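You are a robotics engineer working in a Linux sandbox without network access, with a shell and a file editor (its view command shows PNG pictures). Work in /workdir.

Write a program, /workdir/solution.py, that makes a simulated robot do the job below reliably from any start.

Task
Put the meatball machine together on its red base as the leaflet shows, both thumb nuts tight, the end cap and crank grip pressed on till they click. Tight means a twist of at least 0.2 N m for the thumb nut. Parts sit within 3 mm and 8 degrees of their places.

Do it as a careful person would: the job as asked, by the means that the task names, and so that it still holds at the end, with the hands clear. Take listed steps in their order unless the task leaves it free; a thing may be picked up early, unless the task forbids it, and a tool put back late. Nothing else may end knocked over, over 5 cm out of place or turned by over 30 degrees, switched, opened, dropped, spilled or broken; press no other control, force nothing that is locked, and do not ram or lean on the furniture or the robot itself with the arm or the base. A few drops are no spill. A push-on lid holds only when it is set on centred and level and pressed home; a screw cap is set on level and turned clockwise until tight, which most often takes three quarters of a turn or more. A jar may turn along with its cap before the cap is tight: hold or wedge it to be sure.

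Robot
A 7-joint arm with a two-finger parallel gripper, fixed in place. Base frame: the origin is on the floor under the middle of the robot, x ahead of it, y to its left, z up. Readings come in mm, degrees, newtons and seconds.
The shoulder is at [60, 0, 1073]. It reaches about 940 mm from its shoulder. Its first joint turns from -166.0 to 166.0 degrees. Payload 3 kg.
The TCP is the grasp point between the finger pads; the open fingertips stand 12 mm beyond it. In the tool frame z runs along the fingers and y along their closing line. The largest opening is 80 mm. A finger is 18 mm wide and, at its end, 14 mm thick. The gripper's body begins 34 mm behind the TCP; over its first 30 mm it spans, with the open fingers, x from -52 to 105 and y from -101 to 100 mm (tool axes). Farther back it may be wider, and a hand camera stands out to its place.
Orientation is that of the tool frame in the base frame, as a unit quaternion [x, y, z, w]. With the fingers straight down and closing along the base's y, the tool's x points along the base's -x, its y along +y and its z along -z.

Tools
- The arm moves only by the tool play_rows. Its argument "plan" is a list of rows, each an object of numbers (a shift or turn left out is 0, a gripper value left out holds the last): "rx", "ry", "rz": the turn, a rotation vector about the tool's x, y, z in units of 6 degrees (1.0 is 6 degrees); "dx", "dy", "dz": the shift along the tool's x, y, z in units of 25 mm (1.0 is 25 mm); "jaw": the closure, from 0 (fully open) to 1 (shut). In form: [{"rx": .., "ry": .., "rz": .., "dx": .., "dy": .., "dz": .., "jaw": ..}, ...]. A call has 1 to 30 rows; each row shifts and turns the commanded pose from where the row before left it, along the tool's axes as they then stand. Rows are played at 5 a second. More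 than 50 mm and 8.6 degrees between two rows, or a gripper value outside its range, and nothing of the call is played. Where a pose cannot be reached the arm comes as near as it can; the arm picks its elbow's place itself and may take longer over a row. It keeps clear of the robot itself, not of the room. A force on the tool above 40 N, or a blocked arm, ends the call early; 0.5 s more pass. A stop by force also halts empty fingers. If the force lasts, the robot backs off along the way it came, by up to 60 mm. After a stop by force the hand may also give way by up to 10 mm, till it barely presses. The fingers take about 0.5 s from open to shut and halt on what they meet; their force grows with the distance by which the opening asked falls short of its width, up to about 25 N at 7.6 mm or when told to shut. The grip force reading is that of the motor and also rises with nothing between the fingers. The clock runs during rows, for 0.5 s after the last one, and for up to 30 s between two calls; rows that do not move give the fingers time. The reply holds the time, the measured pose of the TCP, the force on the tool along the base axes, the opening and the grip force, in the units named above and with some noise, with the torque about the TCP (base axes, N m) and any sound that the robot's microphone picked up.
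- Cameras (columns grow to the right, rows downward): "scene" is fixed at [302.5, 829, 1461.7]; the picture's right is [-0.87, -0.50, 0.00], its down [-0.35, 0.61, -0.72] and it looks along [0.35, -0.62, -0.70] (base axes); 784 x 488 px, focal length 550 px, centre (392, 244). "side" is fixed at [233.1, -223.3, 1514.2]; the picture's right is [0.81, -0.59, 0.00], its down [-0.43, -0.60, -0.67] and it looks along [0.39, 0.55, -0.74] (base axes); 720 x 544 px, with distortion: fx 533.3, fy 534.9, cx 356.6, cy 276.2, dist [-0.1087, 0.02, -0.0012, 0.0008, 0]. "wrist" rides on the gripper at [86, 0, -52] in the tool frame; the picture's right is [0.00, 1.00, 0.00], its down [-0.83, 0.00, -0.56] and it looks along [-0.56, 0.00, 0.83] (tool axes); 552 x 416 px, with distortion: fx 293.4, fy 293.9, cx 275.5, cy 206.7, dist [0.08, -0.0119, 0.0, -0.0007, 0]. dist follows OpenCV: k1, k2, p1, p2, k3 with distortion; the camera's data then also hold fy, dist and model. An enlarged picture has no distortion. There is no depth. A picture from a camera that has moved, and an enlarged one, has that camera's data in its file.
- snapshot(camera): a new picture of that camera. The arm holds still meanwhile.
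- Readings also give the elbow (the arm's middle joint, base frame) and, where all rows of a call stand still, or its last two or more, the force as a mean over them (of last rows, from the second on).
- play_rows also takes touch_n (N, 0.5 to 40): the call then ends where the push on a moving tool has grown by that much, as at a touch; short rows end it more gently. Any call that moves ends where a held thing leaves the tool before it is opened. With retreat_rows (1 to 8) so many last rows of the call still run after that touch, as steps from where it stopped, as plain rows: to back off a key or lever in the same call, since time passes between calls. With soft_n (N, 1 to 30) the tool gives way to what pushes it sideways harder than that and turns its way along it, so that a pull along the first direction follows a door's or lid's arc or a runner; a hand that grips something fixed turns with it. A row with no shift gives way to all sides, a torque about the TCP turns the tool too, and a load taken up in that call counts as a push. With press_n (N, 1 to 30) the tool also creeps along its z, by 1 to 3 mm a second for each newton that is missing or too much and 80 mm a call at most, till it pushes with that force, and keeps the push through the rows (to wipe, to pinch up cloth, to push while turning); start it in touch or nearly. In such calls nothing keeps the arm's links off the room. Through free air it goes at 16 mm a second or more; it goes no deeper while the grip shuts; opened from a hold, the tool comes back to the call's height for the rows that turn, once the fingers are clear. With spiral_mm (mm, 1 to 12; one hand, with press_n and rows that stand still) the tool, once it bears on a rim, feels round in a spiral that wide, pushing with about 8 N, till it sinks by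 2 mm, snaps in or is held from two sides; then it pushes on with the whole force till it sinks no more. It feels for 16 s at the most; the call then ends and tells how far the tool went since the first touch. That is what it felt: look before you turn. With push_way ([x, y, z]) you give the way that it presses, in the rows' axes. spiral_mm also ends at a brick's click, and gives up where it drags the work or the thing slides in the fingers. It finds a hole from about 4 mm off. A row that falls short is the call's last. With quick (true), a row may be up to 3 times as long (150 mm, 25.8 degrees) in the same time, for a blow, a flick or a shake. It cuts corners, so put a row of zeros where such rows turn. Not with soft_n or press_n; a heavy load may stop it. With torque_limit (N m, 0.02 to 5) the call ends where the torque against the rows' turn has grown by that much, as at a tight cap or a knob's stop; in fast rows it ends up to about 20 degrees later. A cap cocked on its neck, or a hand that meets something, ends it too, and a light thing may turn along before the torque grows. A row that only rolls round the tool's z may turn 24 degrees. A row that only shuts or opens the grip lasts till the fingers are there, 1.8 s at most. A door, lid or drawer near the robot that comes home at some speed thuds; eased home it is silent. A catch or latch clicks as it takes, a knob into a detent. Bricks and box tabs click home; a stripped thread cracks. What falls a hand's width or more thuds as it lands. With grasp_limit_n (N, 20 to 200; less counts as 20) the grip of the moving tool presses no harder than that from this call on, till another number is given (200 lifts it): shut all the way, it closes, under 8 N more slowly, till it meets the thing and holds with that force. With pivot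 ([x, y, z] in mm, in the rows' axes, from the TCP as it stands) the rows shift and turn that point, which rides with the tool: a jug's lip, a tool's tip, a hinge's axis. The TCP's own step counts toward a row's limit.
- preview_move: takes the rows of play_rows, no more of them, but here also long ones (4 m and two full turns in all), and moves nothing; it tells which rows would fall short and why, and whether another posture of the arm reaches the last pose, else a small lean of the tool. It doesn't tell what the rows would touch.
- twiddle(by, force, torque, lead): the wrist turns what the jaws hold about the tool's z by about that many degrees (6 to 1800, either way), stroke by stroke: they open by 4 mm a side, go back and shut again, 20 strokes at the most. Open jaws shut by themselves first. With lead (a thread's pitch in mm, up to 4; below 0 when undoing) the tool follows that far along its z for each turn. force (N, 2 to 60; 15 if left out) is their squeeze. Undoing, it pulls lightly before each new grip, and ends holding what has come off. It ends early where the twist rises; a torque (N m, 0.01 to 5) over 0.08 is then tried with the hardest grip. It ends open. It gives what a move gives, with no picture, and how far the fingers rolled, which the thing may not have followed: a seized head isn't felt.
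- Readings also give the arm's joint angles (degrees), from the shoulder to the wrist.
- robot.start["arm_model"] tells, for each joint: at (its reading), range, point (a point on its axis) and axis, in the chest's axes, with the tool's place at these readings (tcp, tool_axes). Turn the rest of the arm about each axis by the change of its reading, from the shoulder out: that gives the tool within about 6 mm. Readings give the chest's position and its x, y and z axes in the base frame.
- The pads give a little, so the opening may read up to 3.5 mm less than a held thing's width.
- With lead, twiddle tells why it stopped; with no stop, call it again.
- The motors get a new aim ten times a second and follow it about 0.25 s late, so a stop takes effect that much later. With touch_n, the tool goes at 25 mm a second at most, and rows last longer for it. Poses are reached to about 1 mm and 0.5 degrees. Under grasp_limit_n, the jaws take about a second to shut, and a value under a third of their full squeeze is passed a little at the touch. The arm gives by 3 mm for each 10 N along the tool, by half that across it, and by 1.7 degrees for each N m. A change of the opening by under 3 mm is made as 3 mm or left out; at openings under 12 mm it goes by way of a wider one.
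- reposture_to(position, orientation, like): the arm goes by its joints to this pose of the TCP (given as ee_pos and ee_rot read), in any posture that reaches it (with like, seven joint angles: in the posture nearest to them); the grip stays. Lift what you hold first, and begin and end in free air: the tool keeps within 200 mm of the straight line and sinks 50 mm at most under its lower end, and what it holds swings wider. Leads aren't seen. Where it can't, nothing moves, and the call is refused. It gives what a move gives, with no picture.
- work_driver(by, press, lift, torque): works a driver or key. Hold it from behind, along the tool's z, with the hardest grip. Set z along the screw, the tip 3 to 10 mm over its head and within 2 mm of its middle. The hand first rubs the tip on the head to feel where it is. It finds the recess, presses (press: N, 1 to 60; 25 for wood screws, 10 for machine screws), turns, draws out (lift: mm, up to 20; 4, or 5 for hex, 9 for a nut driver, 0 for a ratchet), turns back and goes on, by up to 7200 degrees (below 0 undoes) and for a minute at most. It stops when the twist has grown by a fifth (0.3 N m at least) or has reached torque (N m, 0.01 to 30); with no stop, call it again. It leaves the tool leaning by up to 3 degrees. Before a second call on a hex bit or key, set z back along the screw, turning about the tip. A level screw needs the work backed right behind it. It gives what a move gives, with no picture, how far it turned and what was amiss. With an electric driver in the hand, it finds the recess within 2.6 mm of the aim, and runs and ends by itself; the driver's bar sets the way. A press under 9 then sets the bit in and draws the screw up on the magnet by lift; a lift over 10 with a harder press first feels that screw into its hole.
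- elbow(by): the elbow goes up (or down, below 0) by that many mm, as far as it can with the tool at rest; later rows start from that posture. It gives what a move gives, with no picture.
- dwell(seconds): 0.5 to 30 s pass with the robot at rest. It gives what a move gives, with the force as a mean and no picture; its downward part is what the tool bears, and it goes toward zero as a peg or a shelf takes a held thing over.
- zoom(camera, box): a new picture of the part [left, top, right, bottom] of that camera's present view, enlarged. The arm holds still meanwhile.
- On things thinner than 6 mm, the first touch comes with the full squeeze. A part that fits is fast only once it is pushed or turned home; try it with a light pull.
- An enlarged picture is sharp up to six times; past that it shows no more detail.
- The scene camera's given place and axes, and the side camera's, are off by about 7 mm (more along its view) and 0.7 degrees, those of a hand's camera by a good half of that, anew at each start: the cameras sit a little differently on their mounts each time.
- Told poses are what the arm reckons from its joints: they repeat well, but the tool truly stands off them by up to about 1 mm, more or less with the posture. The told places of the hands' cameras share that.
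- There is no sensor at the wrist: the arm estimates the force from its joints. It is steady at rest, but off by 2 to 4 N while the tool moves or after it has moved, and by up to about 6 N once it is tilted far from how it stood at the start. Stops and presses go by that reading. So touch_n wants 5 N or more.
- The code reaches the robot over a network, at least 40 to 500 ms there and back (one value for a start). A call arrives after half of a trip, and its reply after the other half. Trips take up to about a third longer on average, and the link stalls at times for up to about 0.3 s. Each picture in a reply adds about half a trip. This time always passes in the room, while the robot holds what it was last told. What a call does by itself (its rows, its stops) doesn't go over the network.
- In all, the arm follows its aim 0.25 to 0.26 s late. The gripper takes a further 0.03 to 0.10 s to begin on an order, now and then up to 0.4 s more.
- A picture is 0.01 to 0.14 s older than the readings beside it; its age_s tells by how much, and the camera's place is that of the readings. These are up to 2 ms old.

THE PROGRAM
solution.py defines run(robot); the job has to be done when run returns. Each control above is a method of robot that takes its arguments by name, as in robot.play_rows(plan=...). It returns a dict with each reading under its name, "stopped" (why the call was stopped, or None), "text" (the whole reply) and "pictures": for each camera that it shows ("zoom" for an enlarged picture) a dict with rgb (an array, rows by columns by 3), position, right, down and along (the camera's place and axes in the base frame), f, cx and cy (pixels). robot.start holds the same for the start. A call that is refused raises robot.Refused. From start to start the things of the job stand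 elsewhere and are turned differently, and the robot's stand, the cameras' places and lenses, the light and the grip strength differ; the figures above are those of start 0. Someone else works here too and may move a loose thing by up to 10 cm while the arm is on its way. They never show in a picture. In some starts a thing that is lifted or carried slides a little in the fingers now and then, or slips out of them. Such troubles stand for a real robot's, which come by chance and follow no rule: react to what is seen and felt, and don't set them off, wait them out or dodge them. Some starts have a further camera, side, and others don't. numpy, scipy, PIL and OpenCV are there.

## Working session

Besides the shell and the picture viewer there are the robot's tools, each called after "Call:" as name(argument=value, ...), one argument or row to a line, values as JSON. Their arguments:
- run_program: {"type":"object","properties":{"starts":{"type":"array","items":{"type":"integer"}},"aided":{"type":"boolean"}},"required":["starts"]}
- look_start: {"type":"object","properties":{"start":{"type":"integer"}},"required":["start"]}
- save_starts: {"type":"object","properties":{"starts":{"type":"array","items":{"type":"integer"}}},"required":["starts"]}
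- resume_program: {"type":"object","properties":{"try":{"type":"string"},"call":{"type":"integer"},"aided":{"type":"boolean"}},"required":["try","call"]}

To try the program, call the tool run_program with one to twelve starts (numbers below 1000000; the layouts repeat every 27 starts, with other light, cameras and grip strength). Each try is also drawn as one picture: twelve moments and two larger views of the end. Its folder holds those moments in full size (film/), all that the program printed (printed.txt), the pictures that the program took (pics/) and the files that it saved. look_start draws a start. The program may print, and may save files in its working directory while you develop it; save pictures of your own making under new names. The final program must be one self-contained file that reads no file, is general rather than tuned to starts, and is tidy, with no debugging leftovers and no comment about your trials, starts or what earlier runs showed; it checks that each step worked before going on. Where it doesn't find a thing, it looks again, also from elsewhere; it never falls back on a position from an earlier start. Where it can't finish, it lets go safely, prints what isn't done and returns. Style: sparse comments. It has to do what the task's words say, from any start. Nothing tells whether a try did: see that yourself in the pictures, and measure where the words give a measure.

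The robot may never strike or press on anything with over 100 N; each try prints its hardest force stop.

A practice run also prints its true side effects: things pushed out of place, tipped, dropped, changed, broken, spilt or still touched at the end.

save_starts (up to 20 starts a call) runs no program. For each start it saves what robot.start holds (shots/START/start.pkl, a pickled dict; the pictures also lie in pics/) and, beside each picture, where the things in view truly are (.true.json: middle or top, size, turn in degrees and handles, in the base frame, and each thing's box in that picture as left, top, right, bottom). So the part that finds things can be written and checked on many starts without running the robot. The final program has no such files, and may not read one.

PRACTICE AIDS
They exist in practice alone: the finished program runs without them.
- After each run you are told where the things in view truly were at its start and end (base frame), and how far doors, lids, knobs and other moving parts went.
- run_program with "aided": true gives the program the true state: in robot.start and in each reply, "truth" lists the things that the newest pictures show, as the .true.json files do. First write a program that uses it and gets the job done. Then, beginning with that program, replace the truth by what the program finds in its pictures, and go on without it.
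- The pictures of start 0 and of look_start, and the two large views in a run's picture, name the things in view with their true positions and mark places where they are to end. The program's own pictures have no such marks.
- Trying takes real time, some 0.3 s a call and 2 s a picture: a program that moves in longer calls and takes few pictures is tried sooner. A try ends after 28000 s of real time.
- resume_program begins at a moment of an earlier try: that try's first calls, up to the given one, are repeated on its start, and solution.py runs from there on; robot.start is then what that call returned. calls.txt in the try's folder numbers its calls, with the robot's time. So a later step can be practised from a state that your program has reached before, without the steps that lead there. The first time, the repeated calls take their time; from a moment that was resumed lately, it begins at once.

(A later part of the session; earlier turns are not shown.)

```bash
cd /workdir/dev; sed -n 1,420p p8_job.py
```

```text
# ---------------------------------------------------------------- looking around

SEEN = 0.35  # the least quality with which a part counts as seen
SEATED = (1.5, 1.5, 3, 0.7, 0.7, 0.7)  # the spread of a part's pose in its seat


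def box_points(shape, pose, margin=0):
    return apply(pose, lattice(*zip(shape.lo - margin, shape.hi + margin)))


class Scout:
    WIDE = (((-250, -270, 430), (-270, -50, 0)), ((-300, 20, 450), (-250, -30, 0)), ((0, 20, 470), (0, -30, 0)),
            ((300, 20, 450), (250, -30, 0)), ((250, -270, 430), (270, -50, 0)), ((0, -290, 430), (0, -40, 0)))
    CLOSE = ((-190, -100, 270), (0, -290, 220), (190, -100, 270), (0, -60, 350))
    AROUND = ((270, 120, 300), (10, -60, 500), (200, -230, 260), (1, -330, 260))
    AREA = lattice(range(-460, 461, 20), range(-280, 241, 20), [0])
    ROUNDS = np.r_[lattice((-260, 0, 260), (-150, 80), [0]), lattice((-500, 500), [-50], [0])]

    def __init__(self, arm):
        self.arm = arm

    @property
    def world(self):
        return self.arm.world

    def pictures(self, stations, points):
        """Pictures of some points from stations, each an eye and a target; all are in the board's frame."""
        board, views = self.world.board, []
        for eye, target in stations:
            way = board[:3, :3] @ np.subtract(eye, target)
            distance = np.linalg.norm(way)
            inward = unit((self.arm.kinematics.shoulder - apply(board, eye)) * (1, 1, 0))
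            for lean in (0, 0.15, 0.3, 0.5):
                q = self.arm.vantage(apply(board, target), [unit(way) + lean * inward], (distance, 0.88 * distance))
                if q is not None:
                    with contextlib.suppress(Trouble):
                        self.arm.travel(q)
                        views.append(self.arm.picture(apply(board, points), 2))
                    break
        if len(views) < 2:
            raise Trouble("the arm couldn't look around")
        return views

    def first_sight(self, pictures):
        """A rough pose of the base; if the first pictures don't show it, the arm pans from high up."""
        arm, views = self.arm, [View(p, Mount()) for p in pictures.values()]
        high = arm.raised(arm.q, 130)
        pans = [] if high is None else [high + (pan, 0, 0, 0, 0, 0, 0) for pan in (-60, -30, 30, 0)]
        while (base := find_base(views)) is None:
            if not pans:
                raise Trouble("the red base wasn't found")
            arm.repose(pans.pop())
            for camera in ('wrist', 'scene'):
                views.append(View(arm.call('snapshot', camera=camera)['pictures'][camera], Mount()))
        return base

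    def set_up(self, pictures):
        """Finds the base, the camera's true seat, the things that stand around and the parts."""
        def landmarks(base):
            return [(BASE, base)] + [(SHAPES[kind], base @ shift(HOMES[kind])) for kind in PLATES]

        world = self.arm.world = World(self.first_sight(pictures))
        wide = self.pictures(self.WIDE, self.AREA)
        base = find_base(wide)
        base = world.base if base is None else base
        world.base = world.board = fit(landmarks(base), wide, (0.3, 0.3, 2, 6, 6, 1), play=2, fine=1) @ base
        world.leaflet, world.cloth = leaflet_points(world.board, wide), cloth_points(world.board, wide, 2)
        points = np.r_[lattice((-100, 100), (-200, 65), (0, 20)), lattice((-70, 70), [0], [195])]
        close = self.pictures([(eye, (0, -70, 20)) for eye in self.CLOSE], points)
        world.base = world.board = calibrate(landmarks(world.base), wide + close, self.arm.mount)[0]
        if support([(BASE, world.base)], close)[0] < 0.3:
            raise Trouble("the red base wasn't recognised from near by")
        world.leaflet = leaflet_points(world.board, wide)
        with contextlib.suppress(Trouble):
            self.measure_cloth(wide)
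        seek(world, STEPS, wide, cells_over(world.board, (-450, -270), (450, 210)))
        world.doubts += [apply(world.board, HOMES[name]) for name in world.missing() if name in HOMES]
        self.search(STEPS)

    def measure_cloth(self, views):
        world = self.world
        if len(world.cloth):
            x, y, _ = apply(inv(world.board), world.cloth).mean(0)
            stations = [((x - math.copysign(dx, x), y + dy, z), (x, y, 50)) for dx, dy, z in self.AROUND]
            views = views + self.pictures(stations, lattice((x - 190, x + 190), (y - 170, y + 170), (0, 150)))
            world.cloth = cloth_points(world.board, views, 4)

    def sight_machine(self, views):
        """Takes up the machine's place from pictures. Returns False if they show that it isn't about there."""
        world = self.world
        still = [name for name in world.fitted if name not in SWINGING]
        machine, others = [(BASE, world.base)] + world.placed(still), world.things(still)[2:]

        def fitted(spread):
            move = fit(machine, views, spread, others, play=0.2)
            return *support([(shape, move @ pose) for shape, pose in machine], views, others), move

        share, length, move = fitted((0.01, 0.01, 0.3, 1.5, 1.5, 0.5))
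        if length < 300:
            return True
        if share < 0.45 and (wider := fitted((0.01, 0.01, 4, 10, 10, 0.5)))[0] > share + 0.08:
            share, _, move = wider
        if share > 0.28:
            world.move_machine(move)
        return share > 0.28

    def sight_crank(self, views):
        """Takes up how the crank stands, as it may sag or swing round. Returns False if it isn't to be seen."""
        world, shape, seat = self.world, SHAPES['crank'], self.world.seat('crank')
        if 'crank' not in world.fitted:
            return True
        grip = 'crank grip'
        riders = [grip] if grip in world.poses and gap(world.poses[grip], world.seat(grip))[0] < 10 else []
        others = world.things(('crank', *riders))

        def fitted(yaw, sag, spread):
            swung = seat @ turn(EZ, yaw) @ inv(seat)
            blockers = others + [(rider, swung @ pose) for rider, pose in world.placed(riders)]
            start = swung @ seat @ shift(sag / 4, 0, sag / 8) @ turn(EY, sag)
            pose = fit([(shape, start)], views, spread, blockers, start, play=0.1) @ start
            return quality('crank', pose, views, blockers), pose

        if support([(shape, seat)], views, others + world.placed(riders))[1] < 120:
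            return True
        sags, unsure = ((3,), 0.4) if 'end cap' in world.fitted else ((1, 4.5), 1.5)
        best = max((fitted(0, sag, (2, unsure, 4, 1.2, 0.9, 0.4)) for sag in sags), key=lambda f: f[0])
        if best[0] < 0.42:
            other = max((fitted(yaw, 1, (2, 3, 4, 0.8, 0.8, 1)) for yaw in range(0, 360, 8)), key=lambda f: f[0])
            best = other if other[0] > best[0] + 0.08 else best
        if best[0] < 0.27:
            return False
        swung = seat @ turn(EZ, heading(inv(seat) @ best[1])) @ inv(seat)
        world.poses.update({'crank': best[1], **{name: swung @ world.poses[name] for name in riders}})
        return True

    def confirm_machine(self, views):
        if not (self.sight_machine(views) and self.sight_crank(views)):
            self.world.doubts.append(self.world.base[:3, 3])
            raise Trouble("the machine isn't as it was left")

    def find_machine(self):
        views = self.pictures(self.WIDE, self.AREA)
        base = find_base(views)
        if base is not None:
            off = inv(self.world.base) @ base
            off = shift(*off[:2, 3], 0) @ turn(EZ, wrap(heading(off), 180))
            self.world.move_machine(self.world.base @ off @ inv(self.world.base))
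        if not self.sight_machine(views):
            raise Trouble("the machine wasn't found again")

    def review_machine(self, views):
        """Checks the machine, and that the part which went on last is still in its place."""
        world = self.world
        if not self.sight_machine(views):
            self.find_machine()
        self.sight_crank(views)
        for name in world.fitted[-1:]:
            kind, pose, others = kind_of(name), world.poses[name], world.things((name,))
            if in_view(kind, pose, views, others) and polish(kind, pose, views, others, SEATED)[0] < 0.25:
                world.fitted.remove(name)

    def look_near(self, point):
        """Checks the things around a point, and looks there for the parts that are missing."""
        world = self.world
        x, y, _ = apply(inv(world.board), point)
        stations = [((x + dx, y + dy, 380), (x, y, 0)) for dx, dy in ((-160, -40), (0, -190), (160, -40), (0, 30))]
        views = self.pictures(stations, lattice((x - 160, x + 160), (y - 160, y + 160), [0]))
        cells = cells_over(world.board, (x - 150, y - 150), (x + 150, y + 150))
        if np.linalg.norm((point - world.base[:3, 3])[:2]) < 220:
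            self.review_machine(views)
            ledges = {round(STEPS[name].seat[2] + shape_of(name).hi[2]) for name in world.fitted}
            for z in {17, *ledges}:
                cells += cells_over(world.base, (-90, -60), (90, 60), (z - 8, z - 4, z))
        for name in world.loose():
            kind, others = kind_of(name), world.things((name,))
            if in_view(kind, world.poses[name], views, others):
                worth, world.poses[name] = polish(kind, world.poses[name], views, others, (4, 4, 4, 1.5, 1.5, 1))
                if worth < SEEN:
                    del world.poses[name]
        if world.missing():
            seek(world, world.missing(), views, cells)

    def search(self, names):
        """Looks at the places that are in doubt, then all over the table till these parts are found."""
        while self.world.doubts:
            self.look_near(self.world.doubts.pop())
        rounds = apply(self.world.board, self.ROUNDS)
        for point in sorted(rounds, key=lambda p: np.linalg.norm(p - self.arm.pose[:3, 3])):
            if set(names) & set(self.world.missing()):
                with contextlib.suppress(Trouble):
                    self.look_near(point)

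    def resting(self, name, views, spread):
        """Fits a part where it lies. Returns whether the last picture shows it."""
        kind, others, last = kind_of(name), self.world.things((name,)), self.world.poses[name]
        best = polish(kind, last, views, others, spread)
        if len(views) == 1:
            best = best_twin(kind, best, views, others, 0.04)
        pose = self.world.poses[name] = levelled(kind, best, views, others)[1]
        if quality(kind, pose, views[-1:], others) < SEEN:
            self.world.lose(name, last[:3, 3])
        return name in self.world.poses

    def look_at_crank(self):
        self.confirm_machine([self.arm.picture(box_points(SHAPES['crank'], self.world.seat('crank'), 45))])

    def inspect(self, name):
        """Measures where a part on the machine is. Returns how far it stands above its seat."""
        world, kind, left = self.world, kind_of(name), self.world.poses[name]
        views = [self.arm.picture(box_points(SHAPES[kind], world.seat(name), 35))]
        self.confirm_machine(views)
        seat, others = world.seat(name), world.things((name,))
        level = frame(swing(left[:3, 2], EZ)[:3, :3] @ left[:3, :3], seat[:3, 3])
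        tried = [polish(kind, shift(z * EZ) @ level, views, others, SEATED) for z in {0, STEPS[name].proud}]
        worth, pose = polish(kind, left, views, others, (5, 5, 5, 3, 3, 3))
        worth, pose = max(tried + [(worth - 0.07, pose)], key=lambda t: t[0])
        if worth > 0.3:
            world.poses[name] = pose
        elif name not in world.fitted:
            world.lose(name, seat[:3, 3])
            raise Trouble(f"the {kind} isn't seen in its place")
        return world.poses[name][2, 3] - seat[2, 3]

    def lean(self):
        """Measures how far the end cap stands from the middle between the posts."""
        world, cap, firm = self.world, 'end cap', ('bridge bar', 'thumb nut 1', 'thumb nut 2')
        views = [self.arm.picture(box_points(SHAPES['bridge bar'], world.seat('bridge bar'), 35), 2)]
        machine = [(BASE, world.base)] + [(shape_of(name), world.seat(name)) for name in firm]
        world.move_machine(fit(machine, views, (0.01, 0.01, 0.3, 1.5, 1.5, 0.1), world.things(firm)[2:], play=0.1))
        start = frame(world.poses[cap][:3, :3], (*world.poses[cap][:2, 3], world.seat(cap)[2, 3]))
        worth, pose = polish(cap, start, views, world.things((cap,)), (1, 1, 1, 2, 2, 0.2))
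        if worth < SEEN:
            raise Trouble("the end cap isn't seen in its place")
        world.poses[cap] = pose
        return (pose - world.seat(cap))[:3, 3] * (1, 1, 0)


# ---------------------------------------------------------------- the job

class Job:
    ATTEMPTS = 18
    ROLL = (-195, 105)  # the stretch of the last joint that a stroke on a nut may use

    def __init__(self, robot):
        self.pictures = robot.start['pictures']
        self.arm = Arm(robot)
        self.scout = Scout(self.arm)
        self.outlook = {}  # how hard it will be to take a part from a place when its turn comes
        self.attempts = collections.Counter()
        self.unseen = []  # grips on the way to which the camera didn't show the part
        self.askew = set()  # parts that look set on, but have to be set on anew

    @property
    def world(self):
        return self.arm.world

    @property
    def planner(self):
        return Planner(self.world, self.arm.kinematics)

    def take(self, plan):
        """Takes a part up. Returns False if a close look shows it elsewhere than the plan has it."""
        arm, world, name = self.arm, self.world, plan.name
        planned = world.poses[name]
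        hold = inv(planned) @ plan.pick.tool
        arm.jaws(plan.pick.opening)
        arm.travel(plan.pick.posture, -plan.pick.tool[:3, 2])
        views, hidden = [], sum(alike(plan.pick.tool, tool, 25, 30) for tool in self.unseen) > 1
        for back, spread in ((APPROACH, (5, 5, 5, 3, 3, 2)), (28, (3, 3, 3, 1, 1, 1))):
            arm.creep(world.poses[name] @ hold @ shift(0, 0, -back), clear=True)
            views.append(arm.picture(box_points(shape_of(name), world.poses[name], 8)))
            if not self.scout.resting(name, views, spread):
                self.unseen.append(plan.pick.tool)
                if hidden:  # it is found here again and again, so it just can't be seen from this side
                    world.poses[name], world.doubts, views = planned, [], []
            if name not in world.poses or not alike(world.poses[name] @ hold, plan.pick.tool, 5, 10):
                arm.back_out()
                return False
        tool = world.poses[name] @ hold
        arm.creep(tool @ shift(0, 0, -24), clear=True)
        arm.settle(tool @ shift(0, 0, -24))
        try:
            self.grasp(plan, tool)
        except Trouble:
            world.mishaps.append(tool)
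            world.doubts += [planned[:3, 3]] * (name in world.poses)
            raise
        self.check_hold(10)
        return True

    def grasp(self, plan, tool):
        arm, name = self.arm, plan.name
        if arm.creep(tool, speed=15) and gap(arm.pose, tool)[0] > 2:
            raise Trouble(f'the fingers met something at the {kind_of(name)}')
        arm.jaws(0)
        if not max(EMPTY, plan.grip.width - (6 if plan.grip.cost < 5 else 30)) < arm.width < plan.grip.width + 3:
            raise Trouble(f"the fingers didn't get the {kind_of(name)}")
        pose, start = self.world.poses.pop(name), arm.pose
        arm.held = name, inv(tool) @ pose
        if arm.creep(shift(plan.lift) @ start, touch=15):
            arm.creep(start, speed=15)
            arm.held, self.world.poses[name] = None, pose
            raise Trouble(f"the {kind_of(name)} doesn't come free")
        arm.exit = arm.pose[:3, 3], EZ

    def check_hold(self, margin, also=()):
        """Measures how the part sits in the fingers, as it may have slid or swung. Returns the picture."""
        (name, hold), tool = self.arm.held, self.arm.pose
        kind, others = kind_of(name), self.world.things()
        view = self.arm.picture(np.array([*box_points(SHAPES[kind], tool @ hold, margin), *also]))
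        axes = tool @ shift(0, 0, 3)

        def fitted(axis, degrees, spread):
            start = axes @ turn(axis, degrees) @ inv(axes) @ tool @ hold
            pose = fit([(SHAPES[kind], start)], [view], spread, others, axes, play=0.1) @ start
            return quality(kind, pose, [view], others), pose

        swings = [(EY, degrees, (3, 8, 3, 5, 1, 5)) for degrees in (0, 12, -12, 25, -25, 45, -45, 70, -70)]
        twists = [(axis, degrees, (8, 8, 8, 4, 4, 4)) for degrees in (9, -9, 20, -20) for axis in (EZ, EX)]
        best = fitted(EY, 0, (1, 3, 1, 1, 0.4, 1))
        for axis, degrees, spread in swings + twists * (kind == 'feed spindle'):
            if best[0] < 0.45 or not degrees:
                other = fitted(axis, degrees, spread)
                best = other if other[0] > best[0] + 0.04 else best
        if best[0] < 0.25:
            raise Trouble(f"the {kind} isn't seen in the fingers")
        self.arm.held = name, inv(tool) @ best[1]
        view.blockers.append((SHAPES[kind], best[1]))
        return view

    def stand_for(self, goal, final):
        """Where the hand has to be to set the part down as it is held, and the way up from there."""
        name, hold = self.arm.held
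        turns = likenesses(kind_of(name))
        site, grip = self.planner.target(name, goal, final), Grip(0, inv(hold), self.arm.width + 1.5)
        site.least = -1.5 if final else 0
        return site.stand(grip, turns[:1]) or site.stand(grip, turns)

    def bring(self, goal, final):
        """Carries the held part to above a goal. Returns how it will sit there, and the opening that lets it go."""
        for _ in range(2):
            if stand := self.stand_for(goal, final):
                with contextlib.suppress(Refusal):
                    self.arm.travel(stand.posture)
                    return stand.tool @ self.arm.held[1], stand.opening
        raise Trouble(f"the {kind_of(self.arm.held[0])} can't be set down as it is held")

    def let_go(self, opening):
        arm = self.arm
        self.world.poses[arm.held[0]], arm.held = arm.carried, None
        arm.jaws(opening)
        arm.back_out(8)

    def lay_down(self, goal):
        arm, name = self.arm, self.arm.held[0]
        goal, opening = self.bring(goal, False)
        with contextlib.suppress(Trouble):
            self.check_hold(10)
        tool = goal @ inv(arm.held[1])
        if not alike(tool, shift(-60 * EZ) @ arm.pose, 15, 12):
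            raise Trouble(f'the {kind_of(name)} has swung in the fingers')
        if not arm.creep(shift(8 * EZ) @ tool):
            arm.creep(shift(-2 * EZ) @ tool, speed=10)
        self.let_go(opening)
        view = arm.picture(box_points(shape_of(name), self.world.poses[name], 25))
        self.scout.resting(name, [view], (5, 5, 8, 4, 4, 1))

    def set_aside(self):
        """Lays the held part down: from a little height if the fingers are in the way, at worst just as it is held."""
        name, now = self.arm.held[0], self.arm.carried
        for as_held, height in ((False, 0), (False, 5), (True, 0), (True, 8), (True, 20)):
            for pose in itertools.islice(self.planner.resting_poses(name, now, as_held=as_held), 40):
                if self.stand_for(shift(height * EZ) @ pose, False):
                    self.lay_down(shift(height * EZ) @ pose)
                    return
        raise Trouble(f'there is no place to lay the {kind_of(name)} down')

    def gates(self, name, goal, views):
        """The poses in which a part passes into each of its mates, from where the pictures show them."""
        world, gates = self.world, []
        before = world.base
        self.scout.confirm_machine(views)
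        for mate, height in STEPS[name].gates.items():
            point = np.array([*STEPS[name].seat[:2], height])
            if mate == 'base':
                point = apply(world.base, point)
            else:
                pose, others = world.poses[mate], world.things((mate,))
                move = fit([(shape_of(mate), pose)], views, (0.5, 0.5, 0.3, 0.8, 0.8, 0.2), others, pose, play=0.1)
                pose = world.poses[mate] = move @ pose
                point = apply(pose, point - STEPS[mate].seat)
            gates.append(frame((world.base @ inv(before) @ goal)[:3, :3], point))
        return gates

    def line_up(self, name, goal):
        """Hovers with the held part just over its mate, till pictures show it to be in line."""
        arm, shape = self.arm, shape_of(name)
        views = [self.check_hold(6, box_points(shape, goal, 30))]
        for _ in range(4):
            gates = self.gates(name, goal, views[-2:])
            goal, hover = gates[0], shift(7 * EZ) @ gates[0] @ inv(arm.held[1])
            distance, twist = gap(arm.pose, hover)
            if distance < 1.4 and twist < 1 and len(views) > 1:
                break
            if twist > 15:
                raise Trouble(f'the {kind_of(name)} has swung in the fingers')
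            if distance > 12:
                arm.creep(frame(hover[:3, :3], (*hover[:2, 3], max(arm.pose[2, 3], hover[2, 3]))), clear=True)
            arm.creep(hover, clear=True)
            arm.settle(hover)
            views.append(self.check_hold(6, box_points(shape, shift(-25 * EZ) @ gates[0], 15)))
        return gates

    def lower(self, name, gates):
        """Lowers the held part through its gates. Returns the pose in which it should come to rest."""
        arm, step = self.arm, STEPS[name]
        heights = list(step.gates.values())
        seat = shift((step.seat[2] + step.proud - heights[-1]) * EZ) @ gates[-1]
        path = [(shift(-4 * EZ) @ gates[0], 10)]
        if len(gates) > 1:
```

```bash
cd /workdir/dev; sed -n 420,734p p8_job.py
```

```text
        if len(gates) > 1:
            path += [(shift((heights[1] - heights[0] + 3) * EZ) @ gates[0], 15), (shift(EZ) @ gates[1], 8)]
        if path[-1][0][2, 3] > seat[2, 3] + 12:
            path.append((shift(6 * EZ) @ seat, 20))
        path = [(pose, speed) for pose, speed in path if pose[2, 3] > seat[2, 3]] + [(shift(-2.5 * EZ) @ seat, 10)]
        for pose, speed in path:
            if arm.creep(pose @ inv(arm.held[1]), speed=speed):
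                break
        return seat

    def ease_in(self, name):
        """Presses the held part down lightly, and twists it about its axis."""
        arm = self.arm
        down = (-arm.pose[2, :3]).tolist()
        if kind_of(name) == 'thumb nut':
            arm.roll(min(0, self.ROLL[1] - 200 - arm.q[6]))
            arm.roll(192, press_n=6)
        else:
            twist = 0 if kind_of(name) in PLATES else 6
            goals = [about(arm.carried[:3, 3], turn(EZ, k * twist)) @ arm.aim for k in (0, 1, -1, 1, -1, 0)]
            arm.line(*goals, degrees=3, press_n=8, push_way=down)

    def put_in(self, goal):
        arm, name = self.arm, self.arm.held[0]
        goal, opening = self.bring(goal, True)
        arm.heard = ''
        self.askew.discard(name)
        for farther in (0, 0, 2, -2):  # pictures are least sure along the line of sight
            gates = self.line_up(name, goal)
            nudge = shift(farther * unit((arm.pose @ arm.camera)[:3, 2] * (1, 1, 0)))
            arm.creep(nudge @ arm.aim, clear=True)
            seat = self.lower(name, [nudge @ gate for gate in gates])
            if arm.carried[2, 3] > seat[2, 3] + 1.2:
                self.ease_in(name)
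            if arm.carried[2, 3] < max(seat[2, 3], self.world.seat(name)[2, 3] + STEPS[name].proud) + 2:
                self.let_go(opening)
                self.scout.inspect(name)
                if self.world.is_set_on(name) and not STEPS[name].proud:
                    self.world.fitted.append(name)
                return
            goal = frame(arm.carried[:3, :3] if kind_of(name) in ROUND else goal[:3, :3], goal[:3, 3])
            goal = about(goal[:3, 3], swing(goal[:3, 2], EZ)) @ goal
            arm.creep(shift((gates[0][2, 3] + 12 - arm.carried[2, 3]) * EZ) @ arm.pose, touch=15, clear=True)
        self.world.doubts.append(self.world.base[:3, 3])
        raise Trouble(f"the {kind_of(name)} didn't go in")

    def come_over(self, name, height, width, opening):
        """Brings the empty hand over a part on the machine. Returns the tool's pose at a height on the part's axis."""
        arm, world = self.arm, self.world
        level = frame(world.base[:3, :3], world.poses[name][:3, 3])
        site = Site(world, arm.kinematics, name, level, 40 * EZ, False)
        stand = site.stand(Grip(0, shift(0, 0, height) @ DOWN, width), likenesses(kind_of(name)))
        if not stand:
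            raise Trouble(f"the hand can't get over the {kind_of(name)}")
        arm.jaws(opening)
        arm.travel(stand.posture)
        self.scout.inspect(name)
        return frame(stand.tool[:3, :3], apply(world.poses[name], (0, 0, height)))

    def square_up(self):
        """Turns the spindle till it stands as in the leaflet, with the flats of its square along the base."""
        arm, world, name = self.arm, self.world, 'feed spindle'
        tool = self.come_over(name, 116, 10, 24)
        for _ in range(4):
            arm.creep(shift(22 * EZ) @ tool, clear=True)
            views, others = [arm.picture(box_points(SQUARE, world.poses[name], 6))], world.things((name,))
            starts = [world.poses[name] @ turn(EZ, yaw) for yaw in range(-45, 45, 10)]
            tried = [fit([(SQUARE, pose)], views, (0.3, 0.3, 5, 1, 1, 0.5), others, play=0.1, fine=0.15) @ pose
                     for pose in starts]
            world.poses[name] = max(tried, key=lambda pose: support([(SQUARE, pose)], views, others, 0.3)[0])
            off = heading(inv(world.base) @ world.poses[name])
            if abs(off) < 2:
                break
            roll = np.mean(self.ROLL) - off / 2 - arm.q[6]
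            arm.roll(roll + wrap(heading(inv(arm.aim) @ world.poses[name]) - roll, 90))
            tool = frame(arm.aim[:3, :3], apply(world.poses[name], (0, 0, 116)))
            arm.settle(shift(22 * EZ) @ tool)
            arm.creep(tool, speed=15, clear=True)
            arm.jaws(0)
            arm.roll(off, 8)
            arm.jaws(24)
            tool = tool @ turn(EZ, off)
            world.poses[name] = world.poses[name] @ turn(EZ, -off)
        arm.back_out()

    def tighten(self, name):
        """Screws a nut down in strokes, till several in a row end early at the torque asked for."""
        arm, (back, front) = self.arm, self.ROLL
        tool = self.come_over(name, 15.5, 25, 34)
        arm.settle(shift(40 * EZ) @ tool)
        arm.creep(tool, speed=15, clear=True)
        left, stops = self.world.poses[name][2, 3] - self.world.seat(name)[2, 3], 0
        for _ in range(18):
            arm.roll(back - arm.q[6])
            arm.jaws(0)
            if not 21 < arm.width < 28:
                raise Trouble("the fingers didn't get the thumb nut")
            start = arm.q[6]
            stopped = arm.roll(front - start, torque_limit=0.25)
            stops = stops + (1 if arm.q[6] - start < 45 else 0.5) if stopped else 0
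            if stops >= 3:
                arm.roll(min(35, front - arm.q[6]), 5)
                break
            sunk = min(left, (arm.q[6] - start) / 360)
            left -= sunk
            arm.jaws(34)
            arm.line(shift(-sunk * EZ) @ arm.aim)
        arm.jaws(34)
        arm.back_out()

    def press_home(self, name):
        """Presses a part on with the shut fingertips, harder and harder till it clicks."""
        arm = self.arm
        tool = self.come_over(name, shape_of(name).hi[2] + 15, 0, 0)
        arm.creep(tool, clear=True)
        arm.creep(shift(-8 * EZ) @ tool, speed=10)
        for force in (12, 20, 30):
            if not arm.clicked:
                arm.play([{'dz': 0.0}] * 10, press_n=force)
        if not arm.clicked:
            arm.line(shift(-20 * EZ) @ arm.aim, step=2)
        arm.line(shift(10 * EZ) @ arm.aim, step=5)
        arm.back_out()
        if not arm.clicked:
            self.askew.add(name)
            self.scout.inspect(name)
            raise Trouble(f"the {name} didn't click")

    def swing_crank(self):
        """Takes the crank's pin between the open fingers, and leads it round toward the right post."""
        arm, world = self.arm, self.world
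        covered = 'crank grip' in world.fitted or 'crank grip' in world.poses and world.is_set_on('crank grip')
        name, width, height = ('crank grip', 23, 36) if covered else ('crank', 8, 32)
        arc = float(np.clip(-world.crank_turn(), -40, 40))
        world.leeway += 0.5 * (abs(arc) < 8)
        fork = shift(PIN * (name == 'crank'), 0, height) @ turn(EZ, arc / 2) @ DOWN
        site = Site(world, arm.kinematics, name, world.seat(name), 40 * EZ, False)
        stand = site.reach(site.openings(world.seat(name) @ fork @ np.array([turn(EZ, 0), turn(EZ, 180)]), width))
        if not stand:
            raise Trouble("the hand can't get over the crank")
        arm.jaws(stand.opening)
        arm.travel(stand.posture)
        before = world.seat(name)
        self.scout.look_at_crank()
        tool = world.seat(name) @ inv(before) @ stand.tool
        if gap(tool, stand.tool)[0] < 6:
            arm.creep(tool, speed=15, clear=True)
            arm.jaws(width + 5)
            turns = np.linspace(0, arc + math.copysign(2, arc), 8)
            points = [apply(about(world.base[:3, 3], turn(EZ, yaw)), tool[:3, 3]) for yaw in turns]
            arm.line(*(frame(tool[:3, :3], point) for point in points), step=3, touch_n=8)
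            arm.jaws(stand.opening)
            arm.back_out()
            self.scout.look_at_crank()

    def straighten(self):
        """Sets the spindle upright by its cap, since pressing the crank grip on can lever it over in its bearings."""
        arm, world, name = self.arm, self.world, 'end cap'
        tool = self.come_over(name, 15, 18, 30)
        for _ in range(3):
            off = self.scout.lean()
            if np.linalg.norm(off) < 1.5:
                break
            tool = frame(tool[:3, :3], apply(world.poses[name], (0, 0, 15)))
            arm.settle(shift(40 * EZ) @ tool)
            arm.creep(tool, speed=15, clear=True)
            arm.jaws(0)
            pivot = apply(world.base, (0, 0, 130))
            rise = apply(world.seat(name), (0, 0, 8)) - pivot
            beyond = rise - world.base[:3, 0]  # the crank's weight draws the top back a little
            arm.creep(about(pivot, swing(rise + off, beyond)) @ arm.aim, speed=8)
            arm.jaws(30)
            arm.back_out()
            self.scout.look_at_crank()

    def shove_machine(self, shove):
        arm, world = self.arm, self.world
        before, tool = world.base, shove.stand.tool
        arm.jaws(shove.stand.opening)
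        arm.travel(shove.stand.posture, -tool[:3, 2])
        self.scout.confirm_machine([arm.picture(box_points(BASE, before))])
        world.doubts.append(before[:3, 3])
        if not alike(before, world.base, 6, 3):
            raise Trouble("the machine isn't as it was left")
        arm.creep(tool, speed=15, clear=True)
        if shove.by_post:
            arm.jaws(0)
            if arm.width < 12:
                raise Trouble("the fingers didn't get the post")
        arm.line(*(shift(way) @ tool for way in shove.path), step=3, touch_n=36)
        world.move_machine(shift((arm.pose - tool)[:3, 3] * (1, 1, 0)) @ before @ inv(world.base))
        arm.jaws(shove.stand.opening)
        arm.back_out()
        self.scout.search([])

    def finish(self, name):
        """Makes a part fast that has been set on or, if it needs no fastening, makes sure of it from near by."""
        world = self.world
        if STEPS[name].proud:
            (self.tighten if kind_of(name) == 'thumb nut' else self.press_home)(name)
            if self.scout.inspect(name) > 2 and kind_of(name) == 'thumb nut':
                raise Trouble("the thumb nut isn't down on the bridge bar")
        else:
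            self.come_over(name, max(world.top() - world.poses[name][2, 3], shape_of(name).hi[2]) + 20, 50, 64)
        if STEPS[name].proud or world.is_set_on(name):
            world.fitted.append(name)

    def is_urgent(self, name):
        """Whether a loose part is in the way, or would be much harder to get at when its turn comes."""
        world, planner = self.world, self.planner
        at = apply(inv(world.base), world.poses[name][:3, 3])
        if name == world.due() or world.is_set_on(name) or np.linalg.norm(at) > 260 or self.attempts[name] > 4:
            return False
        key = name, *np.round(at / 25)
        if key not in self.outlook:
            later = Planner(world.before(name), self.arm.kinematics)
            self.outlook[key] = math.inf if world.on_base(name) else later.hardship(later.source(name))
        return self.outlook[key] > 6 and planner.hardship(planner.source(name)) <= self.outlook[key] - 2

    def fetch(self, name):
        """Takes a part to its place or aside, or makes room for that."""
        world, planner = self.world, self.planner
        if plan := planner.next_move(name) or planner.brush_cloth(name):
            if plan.final and name == 'crank' and world.height(world.poses[name][:3, 3]) < 100:
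                self.square_up()
            if self.take(plan):
                (self.put_in if plan.final else self.lay_down)(plan.goal)
        elif place := planner.make_room(name):
            for shove in planner.shoves(place):
                self.shove_machine(shove)
        else:
            self.attempts[name] += 3
            world.doubts.append(world.poses[name][:3, 3])
            raise Trouble(f'no way was found to take the {kind_of(name)}')

    def advance(self, name):
        """Makes one move toward having a part in its place."""
        world = self.world
        self.scout.search([name])
        if name not in world.poses:
            raise Trouble(f"the {kind_of(name)} wasn't found")
        if name in world.fitted:
            self.swing_crank()
        elif world.is_set_on(name) and name not in self.askew:
            self.finish(name)
        elif urgent := list(filter(self.is_urgent, world.loose())):
            planner = self.planner
            other = min(urgent, key=lambda part: (not world.on_base(part), planner.hardship(planner.source(part))))
            self.attempts.update({other: 1, name: -1})
            self.fetch(other)
        else:
            self.fetch(name)

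    def recover(self):
        """Gets the hand back into free air, and empty."""
        arm = self.arm
        arm.call('dwell', seconds=0.5)
        arm.aim = arm.pose
        if not arm.held and arm.reading['grasp_force'] > 3:
            arm.jaws(arm.width + 10)
        arm.back_out(25)
        if arm.held:
            with contextlib.suppress(Trouble):
                self.check_hold(15)
        if arm.held:
            self.set_aside()

    def assemble(self):
        troubled = False
        while name := self.world.due():
            self.attempts[name] += 1
            if self.attempts[name] > self.ATTEMPTS:
                raise Trouble(f"the {kind_of(name)} couldn't be fitted")
            try:
                if troubled:
                    self.recover()
                troubled = False
                self.advance(name)
                if not self.world.due():
                    self.straighten()
            except Exception as trouble:
                print(f'{name}: {trouble}')
                troubled = True
            if 'pop' in self.arm.heard and 'end cap' in self.world.fitted:
                self.arm.heard = ''
                self.world.fitted.remove('end cap')
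                self.world.doubts.append(self.world.base[:3, 3])

    def withdraw(self):
        """Lets go of whatever is held, and takes the hand up and away."""
        arm = self.arm
        with contextlib.suppress(Trouble):
            self.recover()
        with contextlib.suppress(Trouble):
            if arm.held:
                arm.creep(shift(-self.world.height(arm.pose[:3, 3]) * EZ) @ arm.pose)
                self.let_go(arm.width + 10)
        with contextlib.suppress(Trouble):
            q = arm.raised(arm.q, 100)
            if q is not None and self.world:
                arm.travel(q)

    def run(self):
        try:
            self.scout.set_up(self.pictures)
            self.assemble()
        except Trouble as trouble:
            print(f'Stopped: {trouble}.')
        self.withdraw()
        left = [name for name in STEPS if not self.world or name not in self.world.fitted]
        print(f"Not fitted: {', '.join(left)}." if left else 'The machine is put together.')


def run(robot):
    Job(robot).run()
```

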